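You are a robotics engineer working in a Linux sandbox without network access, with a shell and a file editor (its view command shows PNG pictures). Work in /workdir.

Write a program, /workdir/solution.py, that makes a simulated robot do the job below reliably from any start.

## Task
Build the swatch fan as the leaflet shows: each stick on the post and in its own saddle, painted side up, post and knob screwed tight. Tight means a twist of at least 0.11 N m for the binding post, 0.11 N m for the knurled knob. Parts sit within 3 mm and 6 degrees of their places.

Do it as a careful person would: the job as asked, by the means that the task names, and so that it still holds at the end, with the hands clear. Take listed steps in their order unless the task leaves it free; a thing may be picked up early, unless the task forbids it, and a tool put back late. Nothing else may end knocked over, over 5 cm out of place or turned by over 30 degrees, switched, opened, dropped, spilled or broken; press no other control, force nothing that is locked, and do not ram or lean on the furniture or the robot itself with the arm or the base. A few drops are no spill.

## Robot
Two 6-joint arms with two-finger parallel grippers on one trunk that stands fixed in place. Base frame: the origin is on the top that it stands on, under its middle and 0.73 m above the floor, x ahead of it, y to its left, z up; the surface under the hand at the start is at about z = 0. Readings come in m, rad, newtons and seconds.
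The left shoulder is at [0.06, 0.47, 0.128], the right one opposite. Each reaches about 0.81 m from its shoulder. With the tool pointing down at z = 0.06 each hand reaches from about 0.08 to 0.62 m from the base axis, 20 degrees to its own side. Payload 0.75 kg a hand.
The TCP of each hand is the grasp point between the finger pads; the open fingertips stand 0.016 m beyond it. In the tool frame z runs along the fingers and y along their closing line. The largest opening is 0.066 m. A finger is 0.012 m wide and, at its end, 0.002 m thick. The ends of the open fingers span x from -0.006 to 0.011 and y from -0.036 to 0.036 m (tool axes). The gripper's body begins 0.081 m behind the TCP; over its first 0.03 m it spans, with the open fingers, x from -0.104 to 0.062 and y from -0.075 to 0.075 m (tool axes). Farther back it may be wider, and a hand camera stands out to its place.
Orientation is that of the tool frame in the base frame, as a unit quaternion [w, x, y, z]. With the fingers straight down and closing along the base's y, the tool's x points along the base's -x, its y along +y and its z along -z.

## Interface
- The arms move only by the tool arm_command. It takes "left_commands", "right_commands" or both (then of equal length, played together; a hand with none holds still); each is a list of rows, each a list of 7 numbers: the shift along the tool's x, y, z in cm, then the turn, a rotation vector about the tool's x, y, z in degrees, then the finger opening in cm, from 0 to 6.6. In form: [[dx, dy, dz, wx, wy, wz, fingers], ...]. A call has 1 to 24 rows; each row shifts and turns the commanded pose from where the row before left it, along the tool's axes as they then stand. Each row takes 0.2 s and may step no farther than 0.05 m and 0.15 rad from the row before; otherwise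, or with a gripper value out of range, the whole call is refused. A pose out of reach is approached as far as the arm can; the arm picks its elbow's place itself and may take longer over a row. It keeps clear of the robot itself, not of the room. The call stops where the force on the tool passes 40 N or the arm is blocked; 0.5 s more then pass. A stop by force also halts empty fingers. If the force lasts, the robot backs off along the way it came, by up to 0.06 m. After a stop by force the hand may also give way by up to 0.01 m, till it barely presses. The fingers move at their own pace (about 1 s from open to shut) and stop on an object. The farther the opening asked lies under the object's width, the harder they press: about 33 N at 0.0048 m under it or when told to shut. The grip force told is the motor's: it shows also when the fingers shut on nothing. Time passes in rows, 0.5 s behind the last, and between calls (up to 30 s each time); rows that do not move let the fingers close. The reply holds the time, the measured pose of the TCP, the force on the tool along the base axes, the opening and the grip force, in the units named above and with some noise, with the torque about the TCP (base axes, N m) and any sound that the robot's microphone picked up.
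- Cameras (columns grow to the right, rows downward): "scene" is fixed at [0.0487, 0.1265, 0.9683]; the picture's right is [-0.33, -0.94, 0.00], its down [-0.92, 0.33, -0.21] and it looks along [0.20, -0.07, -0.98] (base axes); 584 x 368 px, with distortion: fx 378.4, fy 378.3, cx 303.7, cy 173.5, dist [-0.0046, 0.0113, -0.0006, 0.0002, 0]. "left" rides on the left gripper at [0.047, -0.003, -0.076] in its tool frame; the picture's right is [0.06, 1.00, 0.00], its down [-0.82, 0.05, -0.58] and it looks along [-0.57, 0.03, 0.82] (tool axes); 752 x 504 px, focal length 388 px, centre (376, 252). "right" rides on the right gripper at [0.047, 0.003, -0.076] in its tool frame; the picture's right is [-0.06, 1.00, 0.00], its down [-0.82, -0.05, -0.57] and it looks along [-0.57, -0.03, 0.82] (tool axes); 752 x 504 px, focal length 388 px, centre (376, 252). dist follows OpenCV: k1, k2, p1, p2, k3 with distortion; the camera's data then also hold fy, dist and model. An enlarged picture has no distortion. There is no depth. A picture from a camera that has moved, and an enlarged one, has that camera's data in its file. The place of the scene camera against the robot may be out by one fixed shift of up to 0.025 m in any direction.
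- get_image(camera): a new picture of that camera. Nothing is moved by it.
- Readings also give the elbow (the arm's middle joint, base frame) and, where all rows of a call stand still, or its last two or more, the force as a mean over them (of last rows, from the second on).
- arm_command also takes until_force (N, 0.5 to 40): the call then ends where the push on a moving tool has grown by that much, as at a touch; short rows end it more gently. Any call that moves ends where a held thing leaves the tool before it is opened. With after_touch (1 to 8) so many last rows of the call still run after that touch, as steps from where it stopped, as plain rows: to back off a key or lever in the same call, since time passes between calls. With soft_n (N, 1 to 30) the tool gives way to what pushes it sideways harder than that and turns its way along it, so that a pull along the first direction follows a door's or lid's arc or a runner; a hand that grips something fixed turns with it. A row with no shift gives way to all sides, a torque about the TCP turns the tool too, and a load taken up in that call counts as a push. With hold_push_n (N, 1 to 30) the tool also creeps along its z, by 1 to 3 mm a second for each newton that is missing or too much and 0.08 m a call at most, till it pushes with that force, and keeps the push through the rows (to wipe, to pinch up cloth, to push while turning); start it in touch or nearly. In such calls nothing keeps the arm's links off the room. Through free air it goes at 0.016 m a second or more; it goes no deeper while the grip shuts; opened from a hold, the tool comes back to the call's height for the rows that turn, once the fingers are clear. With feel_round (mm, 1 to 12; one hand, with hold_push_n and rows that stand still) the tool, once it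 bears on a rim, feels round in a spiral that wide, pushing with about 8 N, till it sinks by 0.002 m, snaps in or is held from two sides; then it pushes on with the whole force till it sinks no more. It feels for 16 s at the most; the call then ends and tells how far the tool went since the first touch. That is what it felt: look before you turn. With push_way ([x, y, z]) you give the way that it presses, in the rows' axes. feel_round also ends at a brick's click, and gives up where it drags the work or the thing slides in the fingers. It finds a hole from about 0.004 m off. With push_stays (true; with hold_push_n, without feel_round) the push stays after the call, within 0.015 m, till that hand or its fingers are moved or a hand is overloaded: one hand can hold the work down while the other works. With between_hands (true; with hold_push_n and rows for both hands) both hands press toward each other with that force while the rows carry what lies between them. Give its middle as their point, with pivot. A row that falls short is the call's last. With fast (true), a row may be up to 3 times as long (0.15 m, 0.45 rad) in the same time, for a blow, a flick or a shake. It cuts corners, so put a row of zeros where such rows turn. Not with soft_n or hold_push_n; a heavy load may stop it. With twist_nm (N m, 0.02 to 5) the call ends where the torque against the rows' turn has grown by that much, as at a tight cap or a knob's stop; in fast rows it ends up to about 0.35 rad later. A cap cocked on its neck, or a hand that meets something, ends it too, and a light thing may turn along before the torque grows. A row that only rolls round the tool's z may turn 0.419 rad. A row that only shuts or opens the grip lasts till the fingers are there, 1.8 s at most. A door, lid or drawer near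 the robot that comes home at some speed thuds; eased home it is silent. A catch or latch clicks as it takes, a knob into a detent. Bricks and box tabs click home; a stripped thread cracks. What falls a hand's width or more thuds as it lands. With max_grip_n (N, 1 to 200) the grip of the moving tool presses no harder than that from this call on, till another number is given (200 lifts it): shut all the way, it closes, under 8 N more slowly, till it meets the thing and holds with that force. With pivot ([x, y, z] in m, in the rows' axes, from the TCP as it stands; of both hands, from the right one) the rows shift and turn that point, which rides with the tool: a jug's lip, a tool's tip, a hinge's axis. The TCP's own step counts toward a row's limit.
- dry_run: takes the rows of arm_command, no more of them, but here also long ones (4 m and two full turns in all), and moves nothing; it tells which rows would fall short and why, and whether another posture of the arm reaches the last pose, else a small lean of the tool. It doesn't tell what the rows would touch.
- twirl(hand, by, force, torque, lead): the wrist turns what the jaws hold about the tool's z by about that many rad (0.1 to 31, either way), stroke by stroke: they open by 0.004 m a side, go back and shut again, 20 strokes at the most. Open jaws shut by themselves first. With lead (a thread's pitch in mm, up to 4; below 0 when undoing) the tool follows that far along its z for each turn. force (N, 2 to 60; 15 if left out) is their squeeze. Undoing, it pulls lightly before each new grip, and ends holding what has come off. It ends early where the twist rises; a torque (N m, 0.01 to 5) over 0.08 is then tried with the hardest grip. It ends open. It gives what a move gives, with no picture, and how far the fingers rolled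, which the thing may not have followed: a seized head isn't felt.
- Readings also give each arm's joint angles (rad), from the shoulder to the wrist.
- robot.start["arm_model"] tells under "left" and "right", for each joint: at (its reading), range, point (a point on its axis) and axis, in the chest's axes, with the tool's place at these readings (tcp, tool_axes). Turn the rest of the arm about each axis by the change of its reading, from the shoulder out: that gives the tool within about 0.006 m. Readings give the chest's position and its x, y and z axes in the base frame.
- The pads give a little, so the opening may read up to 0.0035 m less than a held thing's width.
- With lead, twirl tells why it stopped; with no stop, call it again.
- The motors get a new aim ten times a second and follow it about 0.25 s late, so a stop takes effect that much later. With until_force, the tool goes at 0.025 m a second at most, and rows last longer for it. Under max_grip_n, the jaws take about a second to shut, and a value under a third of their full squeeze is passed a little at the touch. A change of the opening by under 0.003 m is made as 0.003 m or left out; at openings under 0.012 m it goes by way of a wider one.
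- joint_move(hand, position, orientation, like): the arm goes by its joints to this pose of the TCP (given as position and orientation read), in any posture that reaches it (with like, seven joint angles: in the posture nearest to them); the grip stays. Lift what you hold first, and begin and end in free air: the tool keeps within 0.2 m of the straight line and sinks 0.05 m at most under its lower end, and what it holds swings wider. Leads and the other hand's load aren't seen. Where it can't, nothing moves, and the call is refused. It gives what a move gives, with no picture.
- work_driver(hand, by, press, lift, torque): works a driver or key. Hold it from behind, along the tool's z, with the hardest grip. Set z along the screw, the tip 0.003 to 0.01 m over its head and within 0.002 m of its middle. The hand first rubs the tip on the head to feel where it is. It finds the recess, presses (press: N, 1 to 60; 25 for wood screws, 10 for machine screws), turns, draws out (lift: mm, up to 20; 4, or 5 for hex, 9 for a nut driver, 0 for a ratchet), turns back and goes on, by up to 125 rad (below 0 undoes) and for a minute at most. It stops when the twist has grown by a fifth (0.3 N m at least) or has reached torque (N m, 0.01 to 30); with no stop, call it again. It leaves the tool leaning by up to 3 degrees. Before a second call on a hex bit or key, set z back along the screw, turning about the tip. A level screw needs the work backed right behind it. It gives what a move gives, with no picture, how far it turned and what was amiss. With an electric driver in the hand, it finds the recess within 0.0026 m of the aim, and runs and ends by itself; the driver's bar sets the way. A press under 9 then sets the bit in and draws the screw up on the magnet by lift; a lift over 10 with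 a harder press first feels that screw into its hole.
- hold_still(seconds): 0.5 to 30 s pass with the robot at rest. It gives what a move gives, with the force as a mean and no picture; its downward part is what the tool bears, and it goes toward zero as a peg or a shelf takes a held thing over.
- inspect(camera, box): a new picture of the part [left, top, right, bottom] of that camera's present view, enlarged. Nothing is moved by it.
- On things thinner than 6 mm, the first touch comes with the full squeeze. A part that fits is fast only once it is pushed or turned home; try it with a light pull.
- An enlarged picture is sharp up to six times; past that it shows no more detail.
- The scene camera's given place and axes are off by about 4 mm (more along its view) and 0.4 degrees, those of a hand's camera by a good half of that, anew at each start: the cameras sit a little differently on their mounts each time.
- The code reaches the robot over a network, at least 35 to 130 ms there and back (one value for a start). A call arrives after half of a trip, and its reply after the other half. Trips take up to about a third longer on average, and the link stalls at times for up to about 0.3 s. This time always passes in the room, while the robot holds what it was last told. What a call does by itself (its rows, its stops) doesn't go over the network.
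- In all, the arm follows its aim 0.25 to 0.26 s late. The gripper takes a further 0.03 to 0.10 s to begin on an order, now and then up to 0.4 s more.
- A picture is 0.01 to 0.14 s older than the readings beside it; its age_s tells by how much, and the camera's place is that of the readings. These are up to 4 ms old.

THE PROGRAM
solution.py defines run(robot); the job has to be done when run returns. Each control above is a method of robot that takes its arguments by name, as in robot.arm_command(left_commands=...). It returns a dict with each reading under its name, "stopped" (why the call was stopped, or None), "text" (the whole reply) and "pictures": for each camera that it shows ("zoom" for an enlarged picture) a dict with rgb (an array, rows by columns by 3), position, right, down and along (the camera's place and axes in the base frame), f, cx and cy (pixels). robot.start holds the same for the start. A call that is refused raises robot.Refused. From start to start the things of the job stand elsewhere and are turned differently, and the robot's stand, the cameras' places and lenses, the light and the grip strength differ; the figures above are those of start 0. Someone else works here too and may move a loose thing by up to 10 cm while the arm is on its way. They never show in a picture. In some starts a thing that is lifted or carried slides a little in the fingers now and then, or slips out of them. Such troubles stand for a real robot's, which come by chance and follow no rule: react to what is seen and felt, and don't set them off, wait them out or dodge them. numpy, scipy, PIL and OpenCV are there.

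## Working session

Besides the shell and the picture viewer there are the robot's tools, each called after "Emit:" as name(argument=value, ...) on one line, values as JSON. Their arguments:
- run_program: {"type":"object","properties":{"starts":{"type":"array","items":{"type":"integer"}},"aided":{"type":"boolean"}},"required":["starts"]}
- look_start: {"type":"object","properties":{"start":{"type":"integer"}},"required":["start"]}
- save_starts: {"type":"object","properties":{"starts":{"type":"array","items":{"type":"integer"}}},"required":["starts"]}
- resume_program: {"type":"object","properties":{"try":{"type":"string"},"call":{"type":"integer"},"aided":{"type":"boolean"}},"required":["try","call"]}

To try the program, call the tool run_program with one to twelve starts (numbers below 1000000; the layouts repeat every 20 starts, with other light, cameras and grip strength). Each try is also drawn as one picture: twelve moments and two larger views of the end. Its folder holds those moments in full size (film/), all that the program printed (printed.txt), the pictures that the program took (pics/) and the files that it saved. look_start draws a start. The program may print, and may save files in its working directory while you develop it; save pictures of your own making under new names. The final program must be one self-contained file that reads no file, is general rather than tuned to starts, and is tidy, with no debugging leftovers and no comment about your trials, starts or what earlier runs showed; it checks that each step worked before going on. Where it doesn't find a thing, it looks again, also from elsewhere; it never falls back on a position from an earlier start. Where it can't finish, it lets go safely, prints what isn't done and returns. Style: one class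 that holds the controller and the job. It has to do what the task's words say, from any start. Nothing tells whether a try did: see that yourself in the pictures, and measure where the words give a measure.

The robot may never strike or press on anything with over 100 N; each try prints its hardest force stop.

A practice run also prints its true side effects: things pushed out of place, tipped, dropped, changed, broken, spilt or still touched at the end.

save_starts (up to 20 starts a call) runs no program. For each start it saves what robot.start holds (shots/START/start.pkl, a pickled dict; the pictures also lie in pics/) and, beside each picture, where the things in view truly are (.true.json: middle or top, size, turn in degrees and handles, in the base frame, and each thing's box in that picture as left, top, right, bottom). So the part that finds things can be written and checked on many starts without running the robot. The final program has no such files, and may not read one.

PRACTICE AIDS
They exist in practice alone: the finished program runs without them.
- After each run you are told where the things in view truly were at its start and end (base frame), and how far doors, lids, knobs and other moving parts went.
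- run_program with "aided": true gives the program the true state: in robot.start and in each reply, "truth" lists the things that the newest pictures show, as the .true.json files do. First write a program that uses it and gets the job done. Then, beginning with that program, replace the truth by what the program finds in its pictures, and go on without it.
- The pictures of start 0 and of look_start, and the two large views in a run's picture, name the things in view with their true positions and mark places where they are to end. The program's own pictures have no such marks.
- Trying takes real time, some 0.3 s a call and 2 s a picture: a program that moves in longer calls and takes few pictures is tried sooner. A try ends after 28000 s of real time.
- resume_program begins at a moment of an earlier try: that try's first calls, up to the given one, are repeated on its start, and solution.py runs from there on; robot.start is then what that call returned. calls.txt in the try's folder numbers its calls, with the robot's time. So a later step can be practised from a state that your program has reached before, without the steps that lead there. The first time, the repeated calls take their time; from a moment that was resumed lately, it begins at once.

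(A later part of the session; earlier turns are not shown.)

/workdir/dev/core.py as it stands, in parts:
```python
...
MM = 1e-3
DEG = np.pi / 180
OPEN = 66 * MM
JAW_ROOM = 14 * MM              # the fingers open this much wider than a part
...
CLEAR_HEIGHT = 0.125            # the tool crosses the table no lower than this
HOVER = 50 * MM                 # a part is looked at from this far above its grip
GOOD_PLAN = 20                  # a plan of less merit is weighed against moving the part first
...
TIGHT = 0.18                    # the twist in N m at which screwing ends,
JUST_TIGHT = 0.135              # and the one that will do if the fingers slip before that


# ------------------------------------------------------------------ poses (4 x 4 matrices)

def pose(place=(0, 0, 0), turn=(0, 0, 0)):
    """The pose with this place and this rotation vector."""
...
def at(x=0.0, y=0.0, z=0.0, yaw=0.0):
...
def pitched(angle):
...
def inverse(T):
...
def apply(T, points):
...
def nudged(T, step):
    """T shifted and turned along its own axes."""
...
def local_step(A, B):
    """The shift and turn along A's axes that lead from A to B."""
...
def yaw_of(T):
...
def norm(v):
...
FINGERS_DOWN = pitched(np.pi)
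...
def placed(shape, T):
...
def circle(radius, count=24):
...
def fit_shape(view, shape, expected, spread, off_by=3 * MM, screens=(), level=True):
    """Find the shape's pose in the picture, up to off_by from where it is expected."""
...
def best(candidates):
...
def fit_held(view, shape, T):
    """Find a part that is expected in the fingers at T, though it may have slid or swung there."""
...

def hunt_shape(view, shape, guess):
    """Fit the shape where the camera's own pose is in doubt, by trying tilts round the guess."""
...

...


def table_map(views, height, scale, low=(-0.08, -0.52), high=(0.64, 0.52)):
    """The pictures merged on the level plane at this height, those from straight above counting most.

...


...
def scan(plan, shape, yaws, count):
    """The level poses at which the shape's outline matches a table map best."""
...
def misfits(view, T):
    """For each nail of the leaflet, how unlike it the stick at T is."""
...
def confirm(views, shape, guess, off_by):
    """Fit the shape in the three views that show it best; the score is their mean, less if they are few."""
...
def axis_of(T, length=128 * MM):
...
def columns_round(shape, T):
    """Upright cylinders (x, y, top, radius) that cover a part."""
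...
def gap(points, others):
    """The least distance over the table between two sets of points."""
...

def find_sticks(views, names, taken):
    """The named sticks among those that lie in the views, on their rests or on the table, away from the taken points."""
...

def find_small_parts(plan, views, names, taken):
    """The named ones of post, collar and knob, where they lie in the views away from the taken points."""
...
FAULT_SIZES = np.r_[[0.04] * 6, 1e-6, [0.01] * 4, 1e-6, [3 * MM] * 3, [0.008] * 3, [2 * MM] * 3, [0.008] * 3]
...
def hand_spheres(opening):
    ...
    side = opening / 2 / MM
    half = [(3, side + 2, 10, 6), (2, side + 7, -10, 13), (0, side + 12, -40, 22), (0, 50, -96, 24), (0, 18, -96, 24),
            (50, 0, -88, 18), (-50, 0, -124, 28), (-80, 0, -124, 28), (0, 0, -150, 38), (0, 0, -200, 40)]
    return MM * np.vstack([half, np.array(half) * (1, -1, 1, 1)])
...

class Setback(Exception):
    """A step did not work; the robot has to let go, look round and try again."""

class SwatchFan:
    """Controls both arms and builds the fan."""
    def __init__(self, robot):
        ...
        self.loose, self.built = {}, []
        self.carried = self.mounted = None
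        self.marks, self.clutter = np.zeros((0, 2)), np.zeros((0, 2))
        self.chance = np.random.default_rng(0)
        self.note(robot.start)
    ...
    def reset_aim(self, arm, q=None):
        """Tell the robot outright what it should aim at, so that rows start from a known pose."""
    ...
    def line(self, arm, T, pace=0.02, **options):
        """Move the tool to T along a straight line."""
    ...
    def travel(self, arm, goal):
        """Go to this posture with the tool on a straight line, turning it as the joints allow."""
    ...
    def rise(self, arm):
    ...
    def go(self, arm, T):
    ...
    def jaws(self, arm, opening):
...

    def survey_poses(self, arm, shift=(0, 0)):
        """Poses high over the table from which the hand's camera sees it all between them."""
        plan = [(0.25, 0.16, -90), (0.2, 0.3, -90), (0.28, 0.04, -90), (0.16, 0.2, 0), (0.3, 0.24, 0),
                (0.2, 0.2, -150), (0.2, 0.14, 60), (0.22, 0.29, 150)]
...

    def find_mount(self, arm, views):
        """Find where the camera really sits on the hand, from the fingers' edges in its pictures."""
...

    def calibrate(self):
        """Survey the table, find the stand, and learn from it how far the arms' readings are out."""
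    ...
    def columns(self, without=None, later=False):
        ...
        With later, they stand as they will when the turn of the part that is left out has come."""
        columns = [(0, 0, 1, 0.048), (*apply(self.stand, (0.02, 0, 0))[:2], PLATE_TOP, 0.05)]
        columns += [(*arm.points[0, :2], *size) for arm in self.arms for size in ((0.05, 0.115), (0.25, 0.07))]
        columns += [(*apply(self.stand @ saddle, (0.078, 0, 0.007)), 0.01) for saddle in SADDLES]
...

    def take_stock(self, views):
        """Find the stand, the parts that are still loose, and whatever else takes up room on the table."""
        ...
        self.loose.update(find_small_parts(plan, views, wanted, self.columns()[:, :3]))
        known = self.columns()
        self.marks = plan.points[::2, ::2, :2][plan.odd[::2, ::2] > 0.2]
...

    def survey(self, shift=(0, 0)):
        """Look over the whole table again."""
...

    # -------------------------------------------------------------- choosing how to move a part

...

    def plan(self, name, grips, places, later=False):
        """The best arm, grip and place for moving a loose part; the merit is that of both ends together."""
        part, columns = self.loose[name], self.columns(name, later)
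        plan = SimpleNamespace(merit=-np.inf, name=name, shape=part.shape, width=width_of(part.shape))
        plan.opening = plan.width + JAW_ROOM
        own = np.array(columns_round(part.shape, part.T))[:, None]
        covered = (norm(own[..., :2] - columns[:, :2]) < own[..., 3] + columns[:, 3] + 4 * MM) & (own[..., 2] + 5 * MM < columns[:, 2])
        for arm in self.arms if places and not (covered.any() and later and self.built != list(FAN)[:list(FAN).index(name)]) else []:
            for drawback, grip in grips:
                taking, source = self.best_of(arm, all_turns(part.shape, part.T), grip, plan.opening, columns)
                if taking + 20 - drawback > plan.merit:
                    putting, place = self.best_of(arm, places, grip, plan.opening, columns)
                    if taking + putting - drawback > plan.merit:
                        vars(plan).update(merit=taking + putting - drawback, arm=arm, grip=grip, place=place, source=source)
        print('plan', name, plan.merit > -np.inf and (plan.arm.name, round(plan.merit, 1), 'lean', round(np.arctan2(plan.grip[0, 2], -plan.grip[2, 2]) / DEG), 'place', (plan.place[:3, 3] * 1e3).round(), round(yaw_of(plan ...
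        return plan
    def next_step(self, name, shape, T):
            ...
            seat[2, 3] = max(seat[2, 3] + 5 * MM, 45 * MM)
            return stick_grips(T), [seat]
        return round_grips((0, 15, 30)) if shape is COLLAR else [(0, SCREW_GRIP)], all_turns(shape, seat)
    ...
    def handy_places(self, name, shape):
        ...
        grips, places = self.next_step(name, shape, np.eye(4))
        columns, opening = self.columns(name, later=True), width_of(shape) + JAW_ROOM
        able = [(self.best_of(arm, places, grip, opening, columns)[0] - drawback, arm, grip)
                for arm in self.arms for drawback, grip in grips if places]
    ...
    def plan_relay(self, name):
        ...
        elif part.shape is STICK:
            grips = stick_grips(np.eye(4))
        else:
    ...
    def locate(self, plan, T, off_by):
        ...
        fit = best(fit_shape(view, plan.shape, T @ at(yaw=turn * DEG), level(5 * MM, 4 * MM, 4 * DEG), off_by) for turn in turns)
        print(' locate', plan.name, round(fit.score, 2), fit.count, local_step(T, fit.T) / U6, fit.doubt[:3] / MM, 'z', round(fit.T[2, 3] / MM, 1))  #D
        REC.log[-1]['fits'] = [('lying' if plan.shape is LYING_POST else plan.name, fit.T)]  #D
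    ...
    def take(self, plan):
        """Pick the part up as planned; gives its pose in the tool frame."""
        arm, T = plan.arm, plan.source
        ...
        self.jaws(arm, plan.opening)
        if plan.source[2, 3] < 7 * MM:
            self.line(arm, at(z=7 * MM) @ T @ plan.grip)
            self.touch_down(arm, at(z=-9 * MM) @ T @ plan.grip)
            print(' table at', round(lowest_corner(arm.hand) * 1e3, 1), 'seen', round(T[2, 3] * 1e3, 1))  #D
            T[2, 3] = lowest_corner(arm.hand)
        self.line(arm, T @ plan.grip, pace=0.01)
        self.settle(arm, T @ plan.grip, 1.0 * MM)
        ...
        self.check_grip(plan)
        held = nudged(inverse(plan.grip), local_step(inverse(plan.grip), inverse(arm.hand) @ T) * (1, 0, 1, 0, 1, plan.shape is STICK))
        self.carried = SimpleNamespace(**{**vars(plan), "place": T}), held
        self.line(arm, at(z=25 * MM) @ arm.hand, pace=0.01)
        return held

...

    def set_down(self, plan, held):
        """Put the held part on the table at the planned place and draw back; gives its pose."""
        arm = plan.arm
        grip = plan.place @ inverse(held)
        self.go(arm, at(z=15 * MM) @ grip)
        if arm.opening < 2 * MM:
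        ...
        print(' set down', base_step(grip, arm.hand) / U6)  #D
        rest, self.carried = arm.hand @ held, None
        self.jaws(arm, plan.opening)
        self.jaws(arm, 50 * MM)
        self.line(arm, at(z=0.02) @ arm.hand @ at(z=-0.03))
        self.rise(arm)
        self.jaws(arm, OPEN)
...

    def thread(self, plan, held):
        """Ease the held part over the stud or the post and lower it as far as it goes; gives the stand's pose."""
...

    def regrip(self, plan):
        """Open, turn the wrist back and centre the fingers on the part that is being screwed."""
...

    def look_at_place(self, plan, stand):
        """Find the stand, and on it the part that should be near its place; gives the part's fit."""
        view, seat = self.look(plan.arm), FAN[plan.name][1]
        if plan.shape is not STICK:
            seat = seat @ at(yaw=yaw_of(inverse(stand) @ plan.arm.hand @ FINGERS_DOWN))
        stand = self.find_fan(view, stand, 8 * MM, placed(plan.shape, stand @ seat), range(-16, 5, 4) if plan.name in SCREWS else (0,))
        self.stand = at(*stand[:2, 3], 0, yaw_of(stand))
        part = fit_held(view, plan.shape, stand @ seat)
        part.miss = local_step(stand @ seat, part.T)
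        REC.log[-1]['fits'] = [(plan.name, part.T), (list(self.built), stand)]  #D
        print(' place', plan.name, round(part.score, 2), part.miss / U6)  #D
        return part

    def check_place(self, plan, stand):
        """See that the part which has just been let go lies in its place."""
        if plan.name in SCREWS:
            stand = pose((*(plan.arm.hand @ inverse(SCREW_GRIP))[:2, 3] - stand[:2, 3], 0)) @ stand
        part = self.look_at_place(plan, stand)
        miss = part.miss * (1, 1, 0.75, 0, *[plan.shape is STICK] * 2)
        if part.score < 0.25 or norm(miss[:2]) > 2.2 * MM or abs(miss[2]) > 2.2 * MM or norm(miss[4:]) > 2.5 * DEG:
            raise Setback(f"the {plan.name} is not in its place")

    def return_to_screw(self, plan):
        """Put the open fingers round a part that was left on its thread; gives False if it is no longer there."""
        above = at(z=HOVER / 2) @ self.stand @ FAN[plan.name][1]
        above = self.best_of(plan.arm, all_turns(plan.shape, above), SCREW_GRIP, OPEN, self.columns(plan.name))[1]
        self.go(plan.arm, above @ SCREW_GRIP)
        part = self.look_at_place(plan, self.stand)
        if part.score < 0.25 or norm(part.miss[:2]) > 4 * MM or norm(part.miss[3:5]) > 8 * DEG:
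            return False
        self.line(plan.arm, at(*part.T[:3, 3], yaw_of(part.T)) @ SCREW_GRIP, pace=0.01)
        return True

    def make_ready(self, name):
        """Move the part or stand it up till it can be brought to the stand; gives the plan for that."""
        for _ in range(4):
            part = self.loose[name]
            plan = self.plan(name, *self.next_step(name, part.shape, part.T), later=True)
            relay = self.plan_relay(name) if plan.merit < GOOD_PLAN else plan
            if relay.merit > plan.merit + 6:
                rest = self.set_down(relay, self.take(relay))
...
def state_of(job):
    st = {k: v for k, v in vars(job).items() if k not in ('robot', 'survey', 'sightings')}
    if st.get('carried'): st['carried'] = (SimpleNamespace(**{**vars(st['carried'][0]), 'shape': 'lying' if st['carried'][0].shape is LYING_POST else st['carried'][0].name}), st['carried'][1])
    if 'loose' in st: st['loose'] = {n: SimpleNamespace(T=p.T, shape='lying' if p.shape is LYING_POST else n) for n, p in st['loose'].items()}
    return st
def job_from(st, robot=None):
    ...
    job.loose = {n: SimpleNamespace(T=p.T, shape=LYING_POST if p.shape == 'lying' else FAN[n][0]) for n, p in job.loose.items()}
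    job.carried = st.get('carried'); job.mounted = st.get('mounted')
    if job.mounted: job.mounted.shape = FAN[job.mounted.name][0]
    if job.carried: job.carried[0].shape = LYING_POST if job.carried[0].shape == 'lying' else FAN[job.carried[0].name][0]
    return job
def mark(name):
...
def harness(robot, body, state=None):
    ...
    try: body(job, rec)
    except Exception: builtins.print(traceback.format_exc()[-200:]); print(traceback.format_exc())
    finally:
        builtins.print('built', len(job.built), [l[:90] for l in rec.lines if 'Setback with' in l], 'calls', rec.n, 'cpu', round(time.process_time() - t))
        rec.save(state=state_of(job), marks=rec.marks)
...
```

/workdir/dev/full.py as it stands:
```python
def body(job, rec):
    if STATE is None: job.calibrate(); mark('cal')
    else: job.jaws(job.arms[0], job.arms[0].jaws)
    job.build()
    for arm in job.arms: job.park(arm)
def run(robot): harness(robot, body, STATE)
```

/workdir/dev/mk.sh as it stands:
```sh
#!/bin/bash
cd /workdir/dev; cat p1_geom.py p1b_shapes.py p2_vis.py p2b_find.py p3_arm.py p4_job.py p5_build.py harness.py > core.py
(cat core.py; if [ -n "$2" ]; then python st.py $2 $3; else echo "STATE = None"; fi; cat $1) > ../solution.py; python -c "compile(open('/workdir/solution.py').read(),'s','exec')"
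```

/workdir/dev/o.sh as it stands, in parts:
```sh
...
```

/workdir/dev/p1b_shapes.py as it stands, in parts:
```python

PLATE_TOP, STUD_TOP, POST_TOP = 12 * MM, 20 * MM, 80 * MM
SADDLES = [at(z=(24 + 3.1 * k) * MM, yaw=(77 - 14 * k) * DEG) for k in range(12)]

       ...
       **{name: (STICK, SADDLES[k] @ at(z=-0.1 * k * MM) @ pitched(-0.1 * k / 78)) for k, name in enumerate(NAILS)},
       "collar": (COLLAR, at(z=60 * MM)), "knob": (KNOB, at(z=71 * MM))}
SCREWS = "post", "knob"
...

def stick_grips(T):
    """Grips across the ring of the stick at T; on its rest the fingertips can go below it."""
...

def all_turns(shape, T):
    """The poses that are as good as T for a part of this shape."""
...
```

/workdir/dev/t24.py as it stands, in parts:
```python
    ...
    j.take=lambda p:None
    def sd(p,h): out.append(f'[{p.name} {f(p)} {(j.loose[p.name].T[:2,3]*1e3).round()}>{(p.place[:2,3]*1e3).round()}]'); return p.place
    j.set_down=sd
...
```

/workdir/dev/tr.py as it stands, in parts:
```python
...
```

```bash
cd /workdir/dev && python tr.py 030_start14 96 112 "binding post"; python tr.py 028_start14 96 112 "binding post";  python tr.py 028_start5 96 112 "binding post"; python tr.py 027_start3 0 82 "binding post"; ./o.sh 027_start3 76 82 250 | cut -c1-2000 | sed 's/.*\(.post.: \)/\1/'; for r in 1 2 7 10 13 18; do python tr.py 030_start$r 90 140 "binding post" | cut -c1-900; done
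```

```text
96 (372, 4, 48, 19.0, 18); 97 (372, 3, 36, 19.0, 16); 101 (367, -6, 34, 21.0, 0); 
96 (371, 4, 48, 19.0, 17); 97 (370, 5, 46, 19.0, 17); 98 (370, 4, 36, 20.0, 16); 99 (370, 4, 36, 19.0, 16); 100 (370, 4, 36, 19.0, 15); 102 (365, -4, 34, 20.0, 0); 
96 (102, -63, 23, 121.0, 100); 97 (102, -62, 22, 122.0, 100); 98 (103, -63, 9, 122.0, 100); 99 (103, -62, 9, 122.0, 100); 100 (103, -62, 9, 124.0, 100); 101 (103, -61, 9, 125.0, 99); 102 (104, -62, 9, 98.0, 100); 
0 (507, 369, 8, 72.0, 100); 
[77] stock {'purple': [263.0, -55.0, 15.0, -94, 0.67], 'orange': [261.0, 274.0, 15.0, 87, 0.66], 'black': [299.0, -58.0, 15.0, -93, 0.66], 'white': [226.0, 275.0, 14.0, 88, 0.66], 'green': [155.0, 278.0, 15.0, 87, 0.66], 'brown': [193.0, -50.0, 15.0,
[77] plan post ('left', (16.8), 'lean', -35, 'place', array([122., 121., 2.]), -80, 'from', 35)
[77] plan post ('left', (36.8), 'lean', 20, 'place', array([354., 48., 0.]), -80, 'from', 35)
[81] locate post 0.39 127 [-1.38 -0.87 -0.08 -0. -0. 3.06] [1.24 0.35 2.64] z 0.2
[81] Setback with the post: the post is not where it was
93 (143, -65, 9, 119.0, 100); 94 (143, -65, 33, 118.0, 100); 95 (142, -66, 113, 118.0, 100); 96 (376, -158, 112, 173.0, 100); 97 (374, -159, 23, 173.0, 100); 98 (373, -159, 22, 173.0, 100); 99 (375, -158, 8, 173.0, 100); 100 (374, -158, 9, 173.0, 100); 101 (375, -158, 9, 173.0, 100); 102 (375, -158, 9, 172.0, 100); 121 (374, -157, 9, 173.0, 100); 122 (373, -159, 31, 172.0, 99); 123 (373, -160, 109, 172.0, 99); 124 (180, 9, 106, -99.0, 6); 125 (181, 9, 52, -98.0, 6); 126 (181, 9, 51, -98.0, 6); 127 (182, 11, 35, -98.0, 5); 129 (181, 12, 35, -98.0, 4); 130 (180, 10, 34, -98.0, 0); 
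91 (281, -154, 9, 126.0, 100); 92 (280, -155, 33, 126.0, 100); 93 (281, -155, 115, 126.0, 100); 94 (366, -218, 116, -141.0, 100); 95 (366, -220, 23, -141.0, 100); 97 (367, -219, 9, -137.0, 100); 99 (367, -218, 9, -137.0, 100); 121 (368, -218, 9, -135.0, 100); 122 (367, -219, 31, -135.0, 100); 123 (367, -222, 113, -136.0, 99); 124 (125, -131, 102, -150.0, 5); 125 (126, -131, 50, -149.0, 5); 126 (126, -131, 49, -149.0, 5); 127 (127, -127, 35, -149.0, 4); 129 (127, -126, 35, -149.0, 4); 131 (125, -127, 34, -149.0, 0); 
92 (88, 52, 9, 165.0, 100); 93 (87, 54, 31, 166.0, 100); 94 (87, 55, 111, 166.0, 100); 95 (132, 129, 112, 9.0, 111); 96 (144, 146, 114, -55.0, 100); 97 (144, 146, 22, -56.0, 100); 98 (144, 147, 22, -56.0, 99); 99 (144, 147, 9, -56.0, 100); 100 (143, 147, 9, -56.0, 100); 101 (143, 148, 9, -56.0, 100); 103 (144, 146, 9, -58.0, 100); 122 (144, 146, 9, -60.0, 100); 123 (143, 147, 32, -60.0, 100); 124 (143, 149, 113, -59.0, 100); 125 (123, 130, 102, 91.0, 10); 126 (123, 128, 102, 88.0, 7); 127 (122, 129, 50, 88.0, 6); 129 (123, 128, 35, 88.0, 6); 131 (123, 127, 35, 88.0, 6); 133 (126, 130, 34, 88.0, 0); 
92 (101, -2, 9, 119.0, 100); 93 (101, -2, 33, 117.0, 100); 94 (101, -3, 113, 118.0, 100); 95 (163, 72, 114, 95.0, 100); 96 (163, 74, 22, 95.0, 100); 97 (163, 74, 21, 95.0, 100); 98 (162, 75, 9, 94.0, 100); 100 (162, 74, 9, 94.0, 100); 102 (162, 75, 9, 84.0, 100); 122 (162, 75, 9, 85.0, 100); 123 (163, 77, 32, 85.0, 100); 124 (162, 77, 114, 86.0, 100); 125 (168, -110, 102, 74.0, 7); 126 (168, -111, 50, 74.0, 6); 127 (167, -111, 50, 74.0, 6); 128 (168, -112, 35, 75.0, 6); 129 (168, -111, 35, 75.0, 6); 130 (168, -112, 35, 74.0, 5); 132 (170, -110, 34, 74.0, 0); 
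92 (145, 106, 9, 69.0, 100); 93 (144, 108, 33, 69.0, 100); 94 (143, 107, 114, 69.0, 100); 95 (125, -25, 105, 73.0, 6); 96 (125, -25, 53, 74.0, 6); 97 (126, -25, 53, 74.0, 6); 98 (126, -27, 35, 74.0, 6); 99 (126, -28, 36, 74.0, 5); 100 (126, -28, 35, 73.0, 5); 101 (126, -29, 36, 74.0, 5); 102 (127, -26, 34, 74.0, 0); 122 (127, -26, 34, 73.0, 0); 123 (127, -27, 56, 74.0, 0); 124 (127, -26, 136, 74.0, 1); 125 (246, -34, 138, 153.0, 0); 126 (246, -36, 108, 153.0, 0); 127 (245, -37, 107, 153.0, 0); 129 (247, -35, 65, 153.0, 1); 131 (246, -34, 56, 154.0, 1); 132 (245, -34, 54, 154.0, 1); 133 (245, -36, 55, 154.0, 2); 134 (245, -35, 55, 154.0, 1); 137 (245, -34, 55, 154.0, 1); 139 (245, -34, 50, 142.0, 1); 
91 (451, 215, 9, -134.0, 100); 92 (450, 216, 33, -134.0, 100); 93 (450, 216, 114, -134.0, 100); 94 (126, 132, 104, 161.0, 6); 95 (127, 133, 51, 161.0, 6); 96 (128, 133, 50, 161.0, 6); 97 (128, 132, 35, 162.0, 6); 99 (128, 131, 35, 162.0, 6); 101 (125, 133, 34, 162.0, 0); 120 (125, 132, 34, 162.0, 0); 121 (124, 133, 58, 162.0, 0); 122 (124, 133, 137, 162.0, 0); 123 (245, 65, 139, 122.0, 0); 124 (245, 64, 108, 122.0, 0); 125 (246, 64, 107, 122.0, 0); 127 (244, 65, 66, 122.0, 1); 128 (244, 65, 65, 122.0, 1); 129 (245, 65, 57, 122.0, 1); 131 (245, 65, 49, 111.0, 0); 133 (245, 65, 49, 99.0, 0); 140 (245, 65, 48, -104.0, 0); 
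```

```bash
cd /workdir/dev && cp p5_build.py p5_v2.py && python - <<'EOF'
def sub(f,*pairs):
    s=open(f).read()
    for a,b in pairs:
        if isinstance(a,tuple):
            i=s.index(a[0]); j=s.index(a[1],i) if a[1] else len(s); s=s[:i]+b+s[j:]
        else:
            assert s.count(a)==1,(f,a,s.count(a)); s=s.replace(a,b)
    open(f,'w').write(s)
sub('p1b_shapes.py',
('PLATE_TOP, STUD_TOP, POST_TOP = 12 * MM, 20 * MM, 80 * MM\n','PLATE_TOP, STUD_TOP, POST_LEDGE, POST_TOP, REST_TOP = MM * np.array([12, 20, 71, 80, 15])\n'),
('(KNOB, at(z=71 * MM))','(KNOB, at(z=POST_LEDGE))'),
(('def stick_grips','def all_turns'),'''def stick_grips(on_rest, places=(0,)):
    """Grips across a stick, so many mm from its hole; on its rest the fingertips can go below it."""
    return [(abs(lean) / 5 + yaw + x / 15, pinch(x * MM, lean * DEG, (-3.5 - abs(lean) / 24 if on_rest else 0.2) * MM, yaw))
            for x in places for yaw in (0, np.pi) for lean in (0, 12, -12, 24, -24)]


def width_in(shape, grip):
    """How wide a part of this shape is where the grip holds it."""
    if shape is STICK:
        return MM * (16.2 if (grip @ FINGERTIP)[0, 3] < 10 * MM else 11.3)
    return MM * (6 if shape is LYING_POST else 22 if shape is COLLAR else 25)


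'''))
sub('p2_vis.py',
(('def hunt_shape','def table_map'),'''def hunt_stand(view, guess):
    """Fit the stand where the camera's own pose is in doubt, trying tilts and turns by one saddle round the guess."""
    def attempt(T):
        return fit_shape(view, STAND, T, [30 * MM] * 3 + [10 * DEG] * 3, 20 * MM, level=False)

    fit = attempt(guess)
    for _ in range(4):
        other = best(attempt(fit.T @ pose(turn=axis * (6, 6, 14) * DEG)) for axis in [*np.eye(3), *-np.eye(3)])
        if other.score < fit.score + 0.01:
            break
        fit = other
    return fit


'''))
sub('p2b_find.py',
(('def find_sticks','def find_small_parts'),'''def find_sticks(views, names, height, known, taken=None):
    """The named sticks among those at about this height, apart from the known ones and clear of the taken points."""
    guesses = scan(table_map(views, height + 3 * MM, 2 * MM), placed(STICK, at(-60 * MM)), np.arange(0, 360, 4) * DEG, 45)
    sights = []
    for sight in sorted((confirm(views, STICK, T @ at(-60 * MM, 0, height), 6 * MM) for T in guesses), key=lambda s: -s.score):
        axis = axis_of(sight.T)
        others = [axis_of(T) for T in known + [other.T for other in sights]]
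        new = all(np.median([gap(point, other) for point in axis]) > 9 * MM for other in others)
        if sight.score > 0.4 and new and (taken is None or gap(axis, np.vstack([taken, *others])) > 12 * MM):
            sight.misfits = np.median([misfits(*seen) for seen in sight.views], 0)
            if sight.misfits.min() < 0.4:
                sights.append(sight)
    wanted = [list(NAILS).index(name) for name in names]
    costs = np.array([sight.misfits[wanted] - sight.score for sight in sights]).reshape(-1, len(names))
    return {names[column]: sights[row] for row, column in zip(*linear_sum_assignment(np.minimum(costs, -0.1)))
            if costs[row, column] < -0.1}


'''))
sub('p3_arm.py',
('''    half = [(3, side + 2, 10, 6), (2, side + 7, -10, 13), (0, side + 12, -40, 22), (0, 50, -96, 24), (0, 18, -96, 24),
            (50, 0, -88, 18), (-50, 0, -124, 28), (-80, 0, -124, 28), (0, 0, -150, 38), (0, 0, -200, 40)]''',
'''    half = [(0, side + 1.5, 12, 3), (6, side + 1.5, 12, 3), (-1, side + 2.5, 4, 4.5), (7, side + 2.5, 4, 4.5),
            (2, side + 7, -10, 13), (0, side + 12, -40, 22), (0, 50, -96, 24), (0, 18, -96, 24),
            (50, 0, -88, 18), (-50, 0, -124, 28), (-80, 0, -124, 28), (0, 0, -150, 38), (0, 0, -200, 40)]'''))
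sub('p1_geom.py',('JUST_TIGHT = 0.135              # and the one that will do if the fingers slip before that\n',
'''JUST_TIGHT = 0.135              # and the one that will do if the fingers slip before that
ATTEMPTS = 6                    # a step is given up after so many setbacks

Setback = RuntimeError          # a step did not work; the robot has to let go, look round and try again
'''))
sub('p4_job.py',
(('class Setback','class SwatchFan'),''),
('''        self.carried = self.mounted = None
''','''        self.carried = self.mounted = None
        self.must_survey = False
'''),
('''    def survey_poses(self, arm, shift=(0, 0)):
        """Poses high over the table from which the hand's camera sees it all between them."""
''','''    def survey_poses(self, arm):
        """Postures high over the table from which the hand's camera sees it all, a little different each time."""
        shift = self.chance.uniform(-0.03, 0.03, 2) * self.must_survey
'''),
(('    def calibrate(self)',None),'''    def sight_stand(self, arm, q):
        """Look at the stand from this posture; gives the fit."""
        self.travel(arm, q)
        view = self.look(arm)
        fit = hunt_stand(view, self.stand)
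        print(arm.name, round(fit.score, 2), fit.count, (local_step(self.stand, fit.T) / np.repeat([MM, DEG], 3)).round(1))  #D
        fit.seen = inverse(view.camera) @ fit.T
        return fit

    def first_sighting(self, arm, views):
        """Search the views for the stand; gives the posture, and the stand's pose as the camera saw it."""
        for view in (self.view_of(arm, *view.source) for view in views):
            rough = [fit_shape(view, STAND, T, [30 * MM] * 3 + [10 * DEG] * 3, 20 * MM, level=False)
                     for T in scan(table_map([view], PLATE_TOP, 4 * MM), STAND[:1], np.arange(0, 360, 6) * DEG, 4)]
            fit = hunt_stand(view, best(rough).T) if rough else None
            print('first', arm.name, [round(r.score, 2) for r in rough], fit.score, fit.count)  #D
            if fit and fit.score > 0.45 and fit.count > 150:
                if self.stand is None:
                    self.stand = at(*fit.T[:2, 3], 0, yaw_of(fit.T))
                return view.source[1], inverse(view.camera) @ fit.T
        raise Setback("the stand is nowhere to be seen")

    def calibrate(self):
        """Survey the table, find the stand, and learn from it how far the arms' readings are out."""
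        self.stand = None
        for arm in self.arms:
            arm.faults = np.zeros(len(FAULT_SIZES))
            self.reset_aim(arm)
            self.park(arm)
        sightings, survey = [], []
        for arm in self.arms:
            views = self.survey_with(arm)
            self.find_mount(arm, views)
            survey += [(arm, view.source) for view in views]
            sightings.append((arm, *self.first_sighting(arm, views)))
            self.learn_faults(sightings)
            for q in self.stand_poses(arm):
                fit = self.sight_stand(arm, q)
                if fit.score > 0.45:
                    sightings.append((arm, arm.q, fit.seen))
                    self.learn_faults(sightings)
            self.travel(arm, self.survey_poses(arm)[0])
            self.park(arm)
            if sum(sighting[0] is arm for sighting in sightings) < 5:
                raise Setback(f"the {arm.name} camera has lost sight of the stand")
        fit = self.sight_stand(*sightings[1][:2])
        if fit.score < 0.45 or norm(local_step(self.stand, fit.T)[:3]) > 8 * MM:
            raise Setback("the stand has been moved")
        self.take_stock([self.view_of(arm, *source) for arm, source in survey])
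'''),
('''    def find_mount(self''','''    def survey_with(self, arm):
        """This hand's pictures of the whole table."""
        self.park(self.arms[arm is self.arms[0]])
        self.rise(arm)
        views = []
        for q in self.survey_poses(arm):
            self.travel(arm, q)
            views.append(self.look(arm))
        return views

    def find_mount(self'''))
sub('p5_build.py',
('''        columns = [(0, 0, 1, 0.048), (*apply(self.stand, (0.02, 0, 0))[:2], PLATE_TOP, 0.05)]
''','''        columns = [(0, 0, 1, 0.048), (*self.stand[:2, 3], STUD_TOP, 0.003), (*apply(self.stand, (0.02, 0, 0))[:2], PLATE_TOP, 0.05)]
'''),
(('    def take_stock','        known = self.columns()'),'''    def find_loose_parts(self, plan, views):
        """Search for the loose parts, then try where they last lay, then wherever a stick may have fallen."""
        def missing(names):
            return [name for name in names if name not in self.built and name not in self.loose]

        def add_sticks(height, taken=None):
            known = [self.stand @ FAN[name][1] for name in self.built if name in NAILS]
            known += [part.T for part in self.loose.values() if part.shape is STICK]
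            if missing(NAILS):
                self.loose.update(find_sticks(views, missing(NAILS), height, known, taken))

        before, self.loose = self.loose, {}
        add_sticks(REST_TOP, self.columns()[:, :3])
        self.loose.update(find_small_parts(plan, views, missing(FAN), self.columns()[:, :3]))
        for name in missing(before):
            sight = confirm(views, before[name].shape, before[name].T, 6 * MM)
            if sight.score > 0.4:
                self.loose[name] = sight
        for height in (0, 15, 8, 25, 40, 55):
            add_sticks(height * MM)

    def take_stock(self, views):
        """Find the stand, the parts that are still loose, and whatever else takes up room on the table."""
        self.find_stand(views)
        plan = table_map(views, 11 * MM, 2 * MM)
        self.find_loose_parts(plan, views)
        self.must_survey = False
'''),
(('    def survey(self','    # -------------------------------------------------------------- choosing'),'''    def survey_if_need_be(self):
        if self.must_survey:
            self.take_stock([view for arm in self.arms for view in self.survey_with(arm)])

'''),
(('    def plan(self','        print(\'plan\''),'''    def plan(self, name, grips, places, later=False):
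        """The best arm, grip and place for moving a loose part; the merit is that of both ends together."""
        part, columns = self.loose[name], self.columns(name, later)
        plan = SimpleNamespace(merit=-np.inf, name=name, shape=part.shape)
        for arm in self.arms if places else []:
            for drawback, grip in grips:
                width = width_in(part.shape, grip)
                taking, source = self.best_of(arm, all_turns(part.shape, part.T), grip, width + JAW_ROOM, columns)
                if taking + 20 - drawback > plan.merit:
                    putting, place = self.best_of(arm, places, grip, width + JAW_ROOM, columns)
                    if taking + putting - drawback > plan.merit:
                        vars(plan).update(merit=taking + putting - drawback, arm=arm, grip=grip, source=source, place=place,
                                          width=width, opening=width + JAW_ROOM)
'''),
('            return stick_grips(T), [seat]','            return stick_grips(on_rest=abs(T[2, 3] - REST_TOP) < 5 * MM), [seat]'),
('''        columns, opening = self.columns(name, later=True), width_of(shape) + JAW_ROOM
''','''        columns, opening = self.columns(name, later=True), width_in(shape, grips[0][1]) + JAW_ROOM
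'''),
('            grips = stick_grips(np.eye(4))','            grips = stick_grips(on_rest=False, places=(0, 30, 55, 75))'),
('''        print(' locate', plan.name''','''        if plan.shape is STICK and fit.score < 0.58:
            tilted = best(fit_shape(view, STICK, T @ at(60 * MM) @ pitched(pitch * DEG) @ at(-60 * MM),
                                    [5 * MM] * 3 + [5 * DEG] * 3, off_by) for pitch in (-10, -5, 0, 5, 10))
            fit = tilted if tilted.score > fit.score + 0.05 else fit
        print(' locate', plan.name'''),
('''        if plan.source[2, 3] < 7 * MM:
''','''        if lowest_corner(T @ plan.grip) < 7 * MM:
'''),
('''            T[2, 3] = lowest_corner(arm.hand)
''','''            T = at(z=lowest_corner(arm.hand) + max(lowest_corner(plan.grip), 0) - lowest_corner(T @ plan.grip)) @ T
'''),
('''        self.line(arm, at(z=25 * MM) @ arm.hand, pace=0.01)
        return held''','''        on_post = gap(T[:3, 3], self.stand[:3, 3]) < 6 * MM
        self.line(arm, at(z=POST_TOP + 5 * MM - T[2, 3] if on_post else 25 * MM) @ arm.hand, pace=0.003 if on_post else 0.01)
        return held'''),
('''        self.jaws(arm, 50 * MM)
''','''        if plan.name == "post":
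            self.jaws(arm, 50 * MM)
'''),
('''        self.line(arm, at(z=0.02) @ arm.hand @ at(z=-0.03))
''','''        self.line(arm, at(z=0.02) @ arm.hand @ at(z=-0.03 if plan.name == "post" else 0))
'''),
(('    def thread(self','    def regrip'),'''    def observe(self, plan, off_by=3 * MM):
        """Find both the held part and the fan in one picture; gives the part's offset from the line it is to go down."""
        self.check_grip(plan)
        view = self.look(plan.arm)
        part = fit_held(view, plan.shape, plan.arm.hand @ plan.held)
        slid = local_step(plan.arm.hand @ plan.held, part.T)  #D
        if part.score < 0.25:
            raise Setback(f"the {plan.name} has shifted in the fingers")
        plan.stand = self.find_fan(view, plan.stand, off_by, placed(plan.shape, part.T))
        plan.held = inverse(plan.arm.hand) @ part.T
        REC.log[-1]['fits'] = [(plan.name, part.T), (list(self.built), plan.stand)]  #D
        print(' sight', plan.name, round(part.score, 2), 'slid', slid / U6, 'rel', local_step(plan.stand @ at(z=STUD_TOP if plan.shape is POST else POST_TOP, yaw=yaw_of(plan.line)), part.T) / U6)  #D
        return local_step(plan.stand @ plan.line, part.T)

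    @staticmethod
    def lined_up(plan, height):
        """The tool's pose with the held part at this height on the line it is to go down."""
        return plan.stand @ at(z=height) @ plan.line @ inverse(plan.held)

    def ease_past(self, plan, edge, miss):
        """Get the held part past the edge at this height with light pushes, lifting it to aim anew if it catches."""
        arm, pushes, catches = plan.arm, 0, 0
        for _ in range(40):
            if norm(miss[:2]) < (1.3 if pushes else 0.8) * MM and miss[2] < edge + 7 * MM and pushes < 3:
                pushes += 1
                if plan.name in SCREWS:
                    plan.line = plan.line @ at(yaw=-0.2)
                self.line(arm, self.lined_up(plan, min(miss[2], edge - 1 * MM) - 3.5 * MM), pace=0.002)
            else:
                if pushes:
                    self.line(arm, at(z=max(edge + 2 * MM - miss[2], 0)) @ arm.hand, pace=0.01)
                    plan.line[:2, 3] = min(0.25 * catches, 1) * MM * circle(1, 5)[2 * catches % 5]
                    pushes, catches = 0, catches + 1
                self.line(arm, self.lined_up(plan, edge + 2 * MM), pace=0.01)
                self.settle(arm, self.lined_up(plan, edge + 2 * MM))
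            miss = self.observe(plan)
            past = norm(miss[:2]) < 1.6 * MM and miss[2] < edge - (1.7 if plan.shape is KNOB else 2.7) * MM
            if plan.name in SCREWS:
                self.mounted = plan if past else None
            if past and (plan.name not in SCREWS or pushes > 1 and norm(miss[3:5]) < 4 * DEG):
                return miss
        raise Setback(f"the {plan.name} does not go on")

    def lower_to_seat(self, plan):
        """Slide the held stick or collar down the post till the fingertips are just above the stack."""
        for _ in range(4):
            height = FAN[plan.name][1][2, 3] - min(0, lowest_corner(inverse(plan.held)))
            self.touch_down(plan.arm, self.lined_up(plan, height - 1 * MM), 15)
            miss = self.observe(plan)
            if miss[2] < height + 3 * MM and abs(miss[5]) < 1 * DEG:
                return
        raise Setback(f"the {plan.name} does not go down to its place")

    def thread(self, plan):
        """Bring the held part over the stud or the post, and down as far as it goes without screwing."""
        plan.stand, plan.line = self.stand, at(yaw=yaw_of(inverse(self.stand) @ plan.place))
        tip = STUD_TOP if plan.shape is POST else POST_TOP
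        self.go(plan.arm, self.lined_up(plan, max(tip + 12 * MM, 75 * MM)))
        miss = self.observe(plan, 10 * MM)
        if plan.shape is POST:
            self.line(plan.arm, self.lined_up(plan, tip + 12 * MM))
            miss = self.observe(plan)
        miss = self.ease_past(plan, tip, miss)
        if plan.name not in SCREWS:
            self.ease_past(plan, POST_LEDGE, miss)
            self.lower_to_seat(plan)
        self.carried, self.mounted = None, plan

'''),
(('    def look_at_place',None),'''    def look_at_place(self, plan, stand):
        """Find the stand, and on it the part that should be near its place; gives the part's fit."""
        view, seat = self.look(plan.arm), FAN[plan.name][1]
        if plan.shape is not STICK:
            seat = seat @ at(yaw=yaw_of(inverse(stand) @ plan.arm.hand @ FINGERS_DOWN))
        turns = range(-16, 5, 4) if plan.name in SCREWS else (0,)
        stand = self.find_fan(view, stand, 8 * MM, placed(plan.shape, stand @ seat), turns)
        self.stand = at(*stand[:2, 3], 0, yaw_of(stand))
        part = fit_held(view, plan.shape, stand @ seat)
        miss = local_step(stand @ seat, part.T)
        part.on_post = part.score > 0.25 and norm(miss[:2]) < 4 * MM
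        part.upright = norm(miss[3:5]) < 8 * DEG
        part.in_place = (part.on_post and max(norm(miss[:2]), 0.75 * abs(miss[2])) < 2.2 * MM
                         and (plan.shape is not STICK or norm(miss[4:]) < 2.5 * DEG))
        REC.log[-1]['fits'] = [(plan.name, part.T), (list(self.built), stand)]  #D
        print(' place', plan.name, round(part.score, 2), miss / U6)  #D
        return part

    def finish(self, plan):
        """Screw the part on the post tight if it is a screw, let go, and see that it lies in its place."""
        stand = plan.stand
        if plan.name in SCREWS:
            self.screw(plan)
            stand = pose((*(plan.arm.hand @ inverse(SCREW_GRIP))[:2, 3] - stand[:2, 3], 0)) @ stand
        self.let_go(plan)
        if not self.look_at_place(plan, stand).in_place:
            raise Setback(f"the {plan.name} is not in its place")

    def take_up_again(self, plan):
        """Go back to a part that was left on the stand; tells whether it could be finished there."""
        above = at(z=HOVER / 2) @ self.stand @ FAN[plan.name][1]
        above = self.best_of(plan.arm, all_turns(plan.shape, above), plan.grip, OPEN, self.columns(plan.name))[1]
        self.go(plan.arm, above @ plan.grip)
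        part = self.look_at_place(plan, self.stand)
        if plan.name in SCREWS and part.on_post and part.upright:
            self.line(plan.arm, at(*part.T[:3, 3], yaw_of(part.T)) @ SCREW_GRIP, pace=0.01)
            plan.stand = self.stand
            self.finish(plan)
            return True
        if part.on_post:
            self.loose[plan.name] = SimpleNamespace(shape=plan.shape, T=part.T)
        return part.in_place and plan.name not in SCREWS

    def in_the_way(self, name, margin):
        """Whether a stick that is fitted before this part would come within the margin of it."""
        part, earlier = self.loose[name], list(FAN)[1:list(FAN).index(name)]
        own = np.array(columns_round(part.shape, part.T))[:, None]
        fan = np.array([column for other in earlier for column in columns_round(FAN[other][0], self.stand @ FAN[other][1])])
        return bool(earlier) and (norm(own[..., :2] - fan[:, :2]) - own[..., 3] - fan[:, 3]).min() < margin

    def make_ready(self, name, early=False):
        """Move the part or stand it up till it can be brought to the stand; gives the plan for that, or None."""
        for _ in range(4):
            part = self.loose[name]
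            plan = self.plan(name, *self.next_step(name, part.shape, part.T), later=True)
            if early and self.in_the_way(name, (3 if part.shape is STICK else 10) * MM):
                plan.merit = -np.inf
            relay = self.plan_relay(name) if plan.merit < GOOD_PLAN else plan
            if relay.merit > plan.merit + 6:
                self.take(relay)
                rest = self.set_down(relay)
                part.T = at(*rest[:2, 3], 0, yaw_of(rest))
            elif plan.merit == -np.inf:
                return None
            elif part.shape is LYING_POST:
                self.take(plan)
                rest = self.set_down(plan) @ LYING
                part.shape, part.T = POST, at(*rest[:2, 3])
            else:
                return plan
        return None

    def clear_the_way(self):
        """Move the parts that the growing fan would cover or hem in, while they can still be reached."""
        self.survey_if_need_be()
        for name in self.loose:
            if self.in_the_way(name, 45 * MM):
                self.make_ready(name, early=True)

    def fit(self, name):
        """Bring one part from the table to its place on the stand."""
        self.survey_if_need_be()
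        if not (self.mounted and self.take_up_again(self.mounted)):
            self.mounted = None
            if name not in self.loose:
                raise Setback(f"the {name} is nowhere to be seen")
            plan = self.make_ready(name)
            if plan is None:
                raise Setback(f"the {name} is out of reach")
            self.take(plan)
            self.thread(plan)
            mark(name + '_on')  #D
            self.finish(plan)
        self.mounted = None
        self.built.append(name)
        self.loose.pop(name, None)

    def inspect_fan(self):
        """Look at the finished fan from above; gives the sticks whose nails are not seen in their places."""
        doubtful = list(NAILS)
        for arm in self.arms:
            self.park(self.arms[arm is self.arms[0]])
            for q in self.survey_poses(arm)[:3]:
                if doubtful:
                    self.rise(arm)
                    self.travel(arm, q)
                    view = self.look(arm)
                    stand = self.find_fan(view, self.stand, 10 * MM, ())
                    print('inspect', np.array([misfits(view, stand @ FAN[name][1])[k] for k, name in enumerate(NAILS)]))  #D
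                    doubtful = [name for k, name in enumerate(NAILS)
                                if name in doubtful and misfits(view, stand @ FAN[name][1])[k] > 0.4]
        return doubtful

    def recover(self):
        """Put back whatever is still in the fingers, and get both hands clear."""
        plan, self.carried, self.must_survey = self.carried, None, True
        for arm in self.arms:
            self.reset_aim(arm)
        if plan and not self.mounted and plan.arm.opening > 2 * MM:
            with suppress(Setback):
                self.line(plan.arm, at(z=max(0, CLEAR_HEIGHT - 0.015 - plan.arm.hand[2, 3])) @ plan.arm.hand, pace=0.005)
            try:
                self.set_down(SimpleNamespace(**{**vars(plan), "place": plan.source}))
            except Setback:
                with suppress(Setback):
                    self.touch_down(plan.arm, at(z=-lowest_corner(plan.arm.hand)) @ plan.arm.hand)
        for arm in self.arms:
            with suppress(Setback):
                self.jaws(arm, arm.opening + JAW_ROOM)
                self.rise(arm)
                self.jaws(arm, OPEN)

    def persist(self, step, *details):
        """Do a step; after a setback, let go and try again. Tells whether it worked."""
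        for _ in range(ATTEMPTS):
            try:
                step(*details)
                mark(details[0] if details else step.__name__)  #D
                return True
            except (Setback, ValueError, self.robot.Refused) as reason:
                print(f"Setback: {reason}")
                if isinstance(reason, ValueError): print(traceback.format_exc())  #D
                mark(f'{details[0] if details else step.__name__}_fail{_}')  #D
                if _ >= 3: raise  #D
                self.recover()
        return False

    def build(self):
        """Fit the parts in their order; gives those that are not done."""
        if self.stand is not None or self.persist(self.calibrate):
            for name in FAN:
                REC.tag = name  #D
                if name in self.built: continue  #D
                if self.built == ["post"]:
                    self.persist(self.clear_the_way)
                if not self.persist(self.fit, name):
                    break
        return [name for name in FAN if name not in self.built] or self.inspect_fan()
'''),
('''        """Pick the part up as planned; gives its pose in the tool frame."""''','''        """Pick the part up as planned, and note in the plan where it lay and how it is held."""'''),
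('''        held = nudged(inverse(plan.grip), local_step(inverse(plan.grip), inverse(arm.hand) @ T) * (1, 0, 1, 0, 1, plan.shape is STICK))
        self.carried = SimpleNamespace(**{**vars(plan), "place": T}), held
''','''        askew = local_step(inverse(plan.grip), inverse(arm.hand) @ T) * (1, 0, 1, 0, 1, plan.shape is STICK)
        plan.source, plan.held, self.carried = T, nudged(inverse(plan.grip), askew), plan
'''),
('''if on_post else 0.01)
        return held
''','''if on_post else 0.01)
'''),
('    def set_down(self, plan, held):','    def set_down(self, plan):'),
('        grip = plan.place @ inverse(held)\n','        grip = plan.place @ inverse(plan.held)\n'),
('arm.hand @ held, None','arm.hand @ plan.held, None'),
)
sub('harness.py',
(("    if st.get('carried'): st","    if 'loose' in st"),'''    for k in ('carried', 'mounted'):
        if st.get(k): st[k] = SimpleNamespace(**{**vars(st[k]), 'shape': 'lying' if st[k].shape is LYING_POST else st[k].name})
'''),
(("    job.carried = st.get","    return job"),'''    job.must_survey = st.get('must_survey', False)
    for k in ('carried', 'mounted'):
        p = st.get(k); setattr(job, k, p)
        if p: p.shape = LYING_POST if isinstance(p.shape, str) and p.shape == 'lying' else FAN[p.name][0]
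'''),
("[l[:90] for l in rec.lines if 'Setback with' in l]","[l[:70] for l in rec.lines if '] Setback: ' in l]"),
("builtins.print(traceback.format_exc()[-200:])","builtins.print(traceback.format_exc()[-80:])"))
open('full.py','w').write('''def body(job, rec):
    if STATE is not None: job.jaws(job.arms[0], job.arms[0].jaws)
    builtins.print('undone', job.build())
    for arm in job.arms: job.park(arm)
def run(robot): harness(robot, body, STATE)
''')
s=open('t24.py').read().replace("def sd(p,h)","def sd(p)"); open('t24.py','w').write(s)
EOF
./mk.sh full.py; grep -n "hunt_shape\|width_of\|self.survey(" core.py; (timeout 550 python t24.py 0 1 2 3 4 6 7 8 9 10 > /tmp/a.txt 2>&1 & timeout 550 python t24.py 11 12 13 14 15 16 17 18 19 > /tmp/b.txt 2>&1; wait); cat /tmp/a.txt /tmp/b.txt | cut -c1-260
```

```text
0 [post l-35:38 [106 295]>[363 121]] | 4
1 [post r0:38 [171 -60]>[ 364 -117]] [post r-35:29 [ 364 -117]>[353  89]] [grey l0:36 [291  92]>[373  95]] | 11
2 [post r0:35 [ 309 -150]>[ 354 -187]] [post r-35:33 [ 354 -187]>[298  97]] [knob r0:39 [327  19]>[ 115 -125]] | grey l-12:20 13
3 [post l20:37 [476 351]>[109  83]] [post l-35:32 [109  83]>[342 198]] [collar l0:40 [376 101]>[ 80 110]] | 15
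4 [post l-35:37 [481 294]>[278 108]] | 4
6 [post l-28:35 [369 374]>[298  86]] [collar l0:39 [336  -2]>[345 100]] | 8
7 [post l20:36 [111  82]>[ 71 140]] [post l-35:24 [ 71 140]>[114 -54]] [knob r0:39 [ 257 -107]>[130   0]] [collar l0:39 [343  45]>[ 90 135]] | 16
8 [post r-28:22 [118   5]>[378   2]] | 5
9 [post l-35:35 [305 148]>[114 -39]] | 4
10 [post l20:36 [131 -10]>[177  51]] [post l-28:26 [177  51]>[187 -12]] [knob l0:39 [310  91]>[165  90]] | 13
11 [post l-35:38 [444 192]>[127 135]] | 4
12 [post l-35:38 [139 258]>[358  33]] | 5
13 [post l-28:34 [115  89]>[172  18]] | grey l0:18 6
14 [post l-35:23 [119 196]>[114  -9]] [collar l0:37 [371  85]>[130 135]] | 6
15 [post l-20:31 [ 78 -10]>[273 199]] [post l-35:39 [273 199]>[327  66]] [knob r0:38 [341 -31]>[ 105 -115]] | 16
16 [post l0:39 [389  90]>[153  34]] [post r-35:26 [153  34]>[117  65]] | 9
17 [post l0:37 [314  89]>[ 64 127]] [post l-35:26 [ 64 127]>[127  98]] | 10
18 [post l-28:34 [473 246]>[359 121]] [blue l0:35 [272 200]>[ 89 208]] [collar l0:39 [390  66]>[400 150]] | [yellow r0:28 [443 -54]>[ 169 -133]] 13
19 [post l0:38 [ 83 280]>[151 -98]] [post r-28:27 [151 -98]>[128  -3]] [green l-12:34 [215 235]>[343 225]] [pink l0:36 [248 247]>[ 94 223]] [knob l0:39 [327 133]>[150 -25]] | 15
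```

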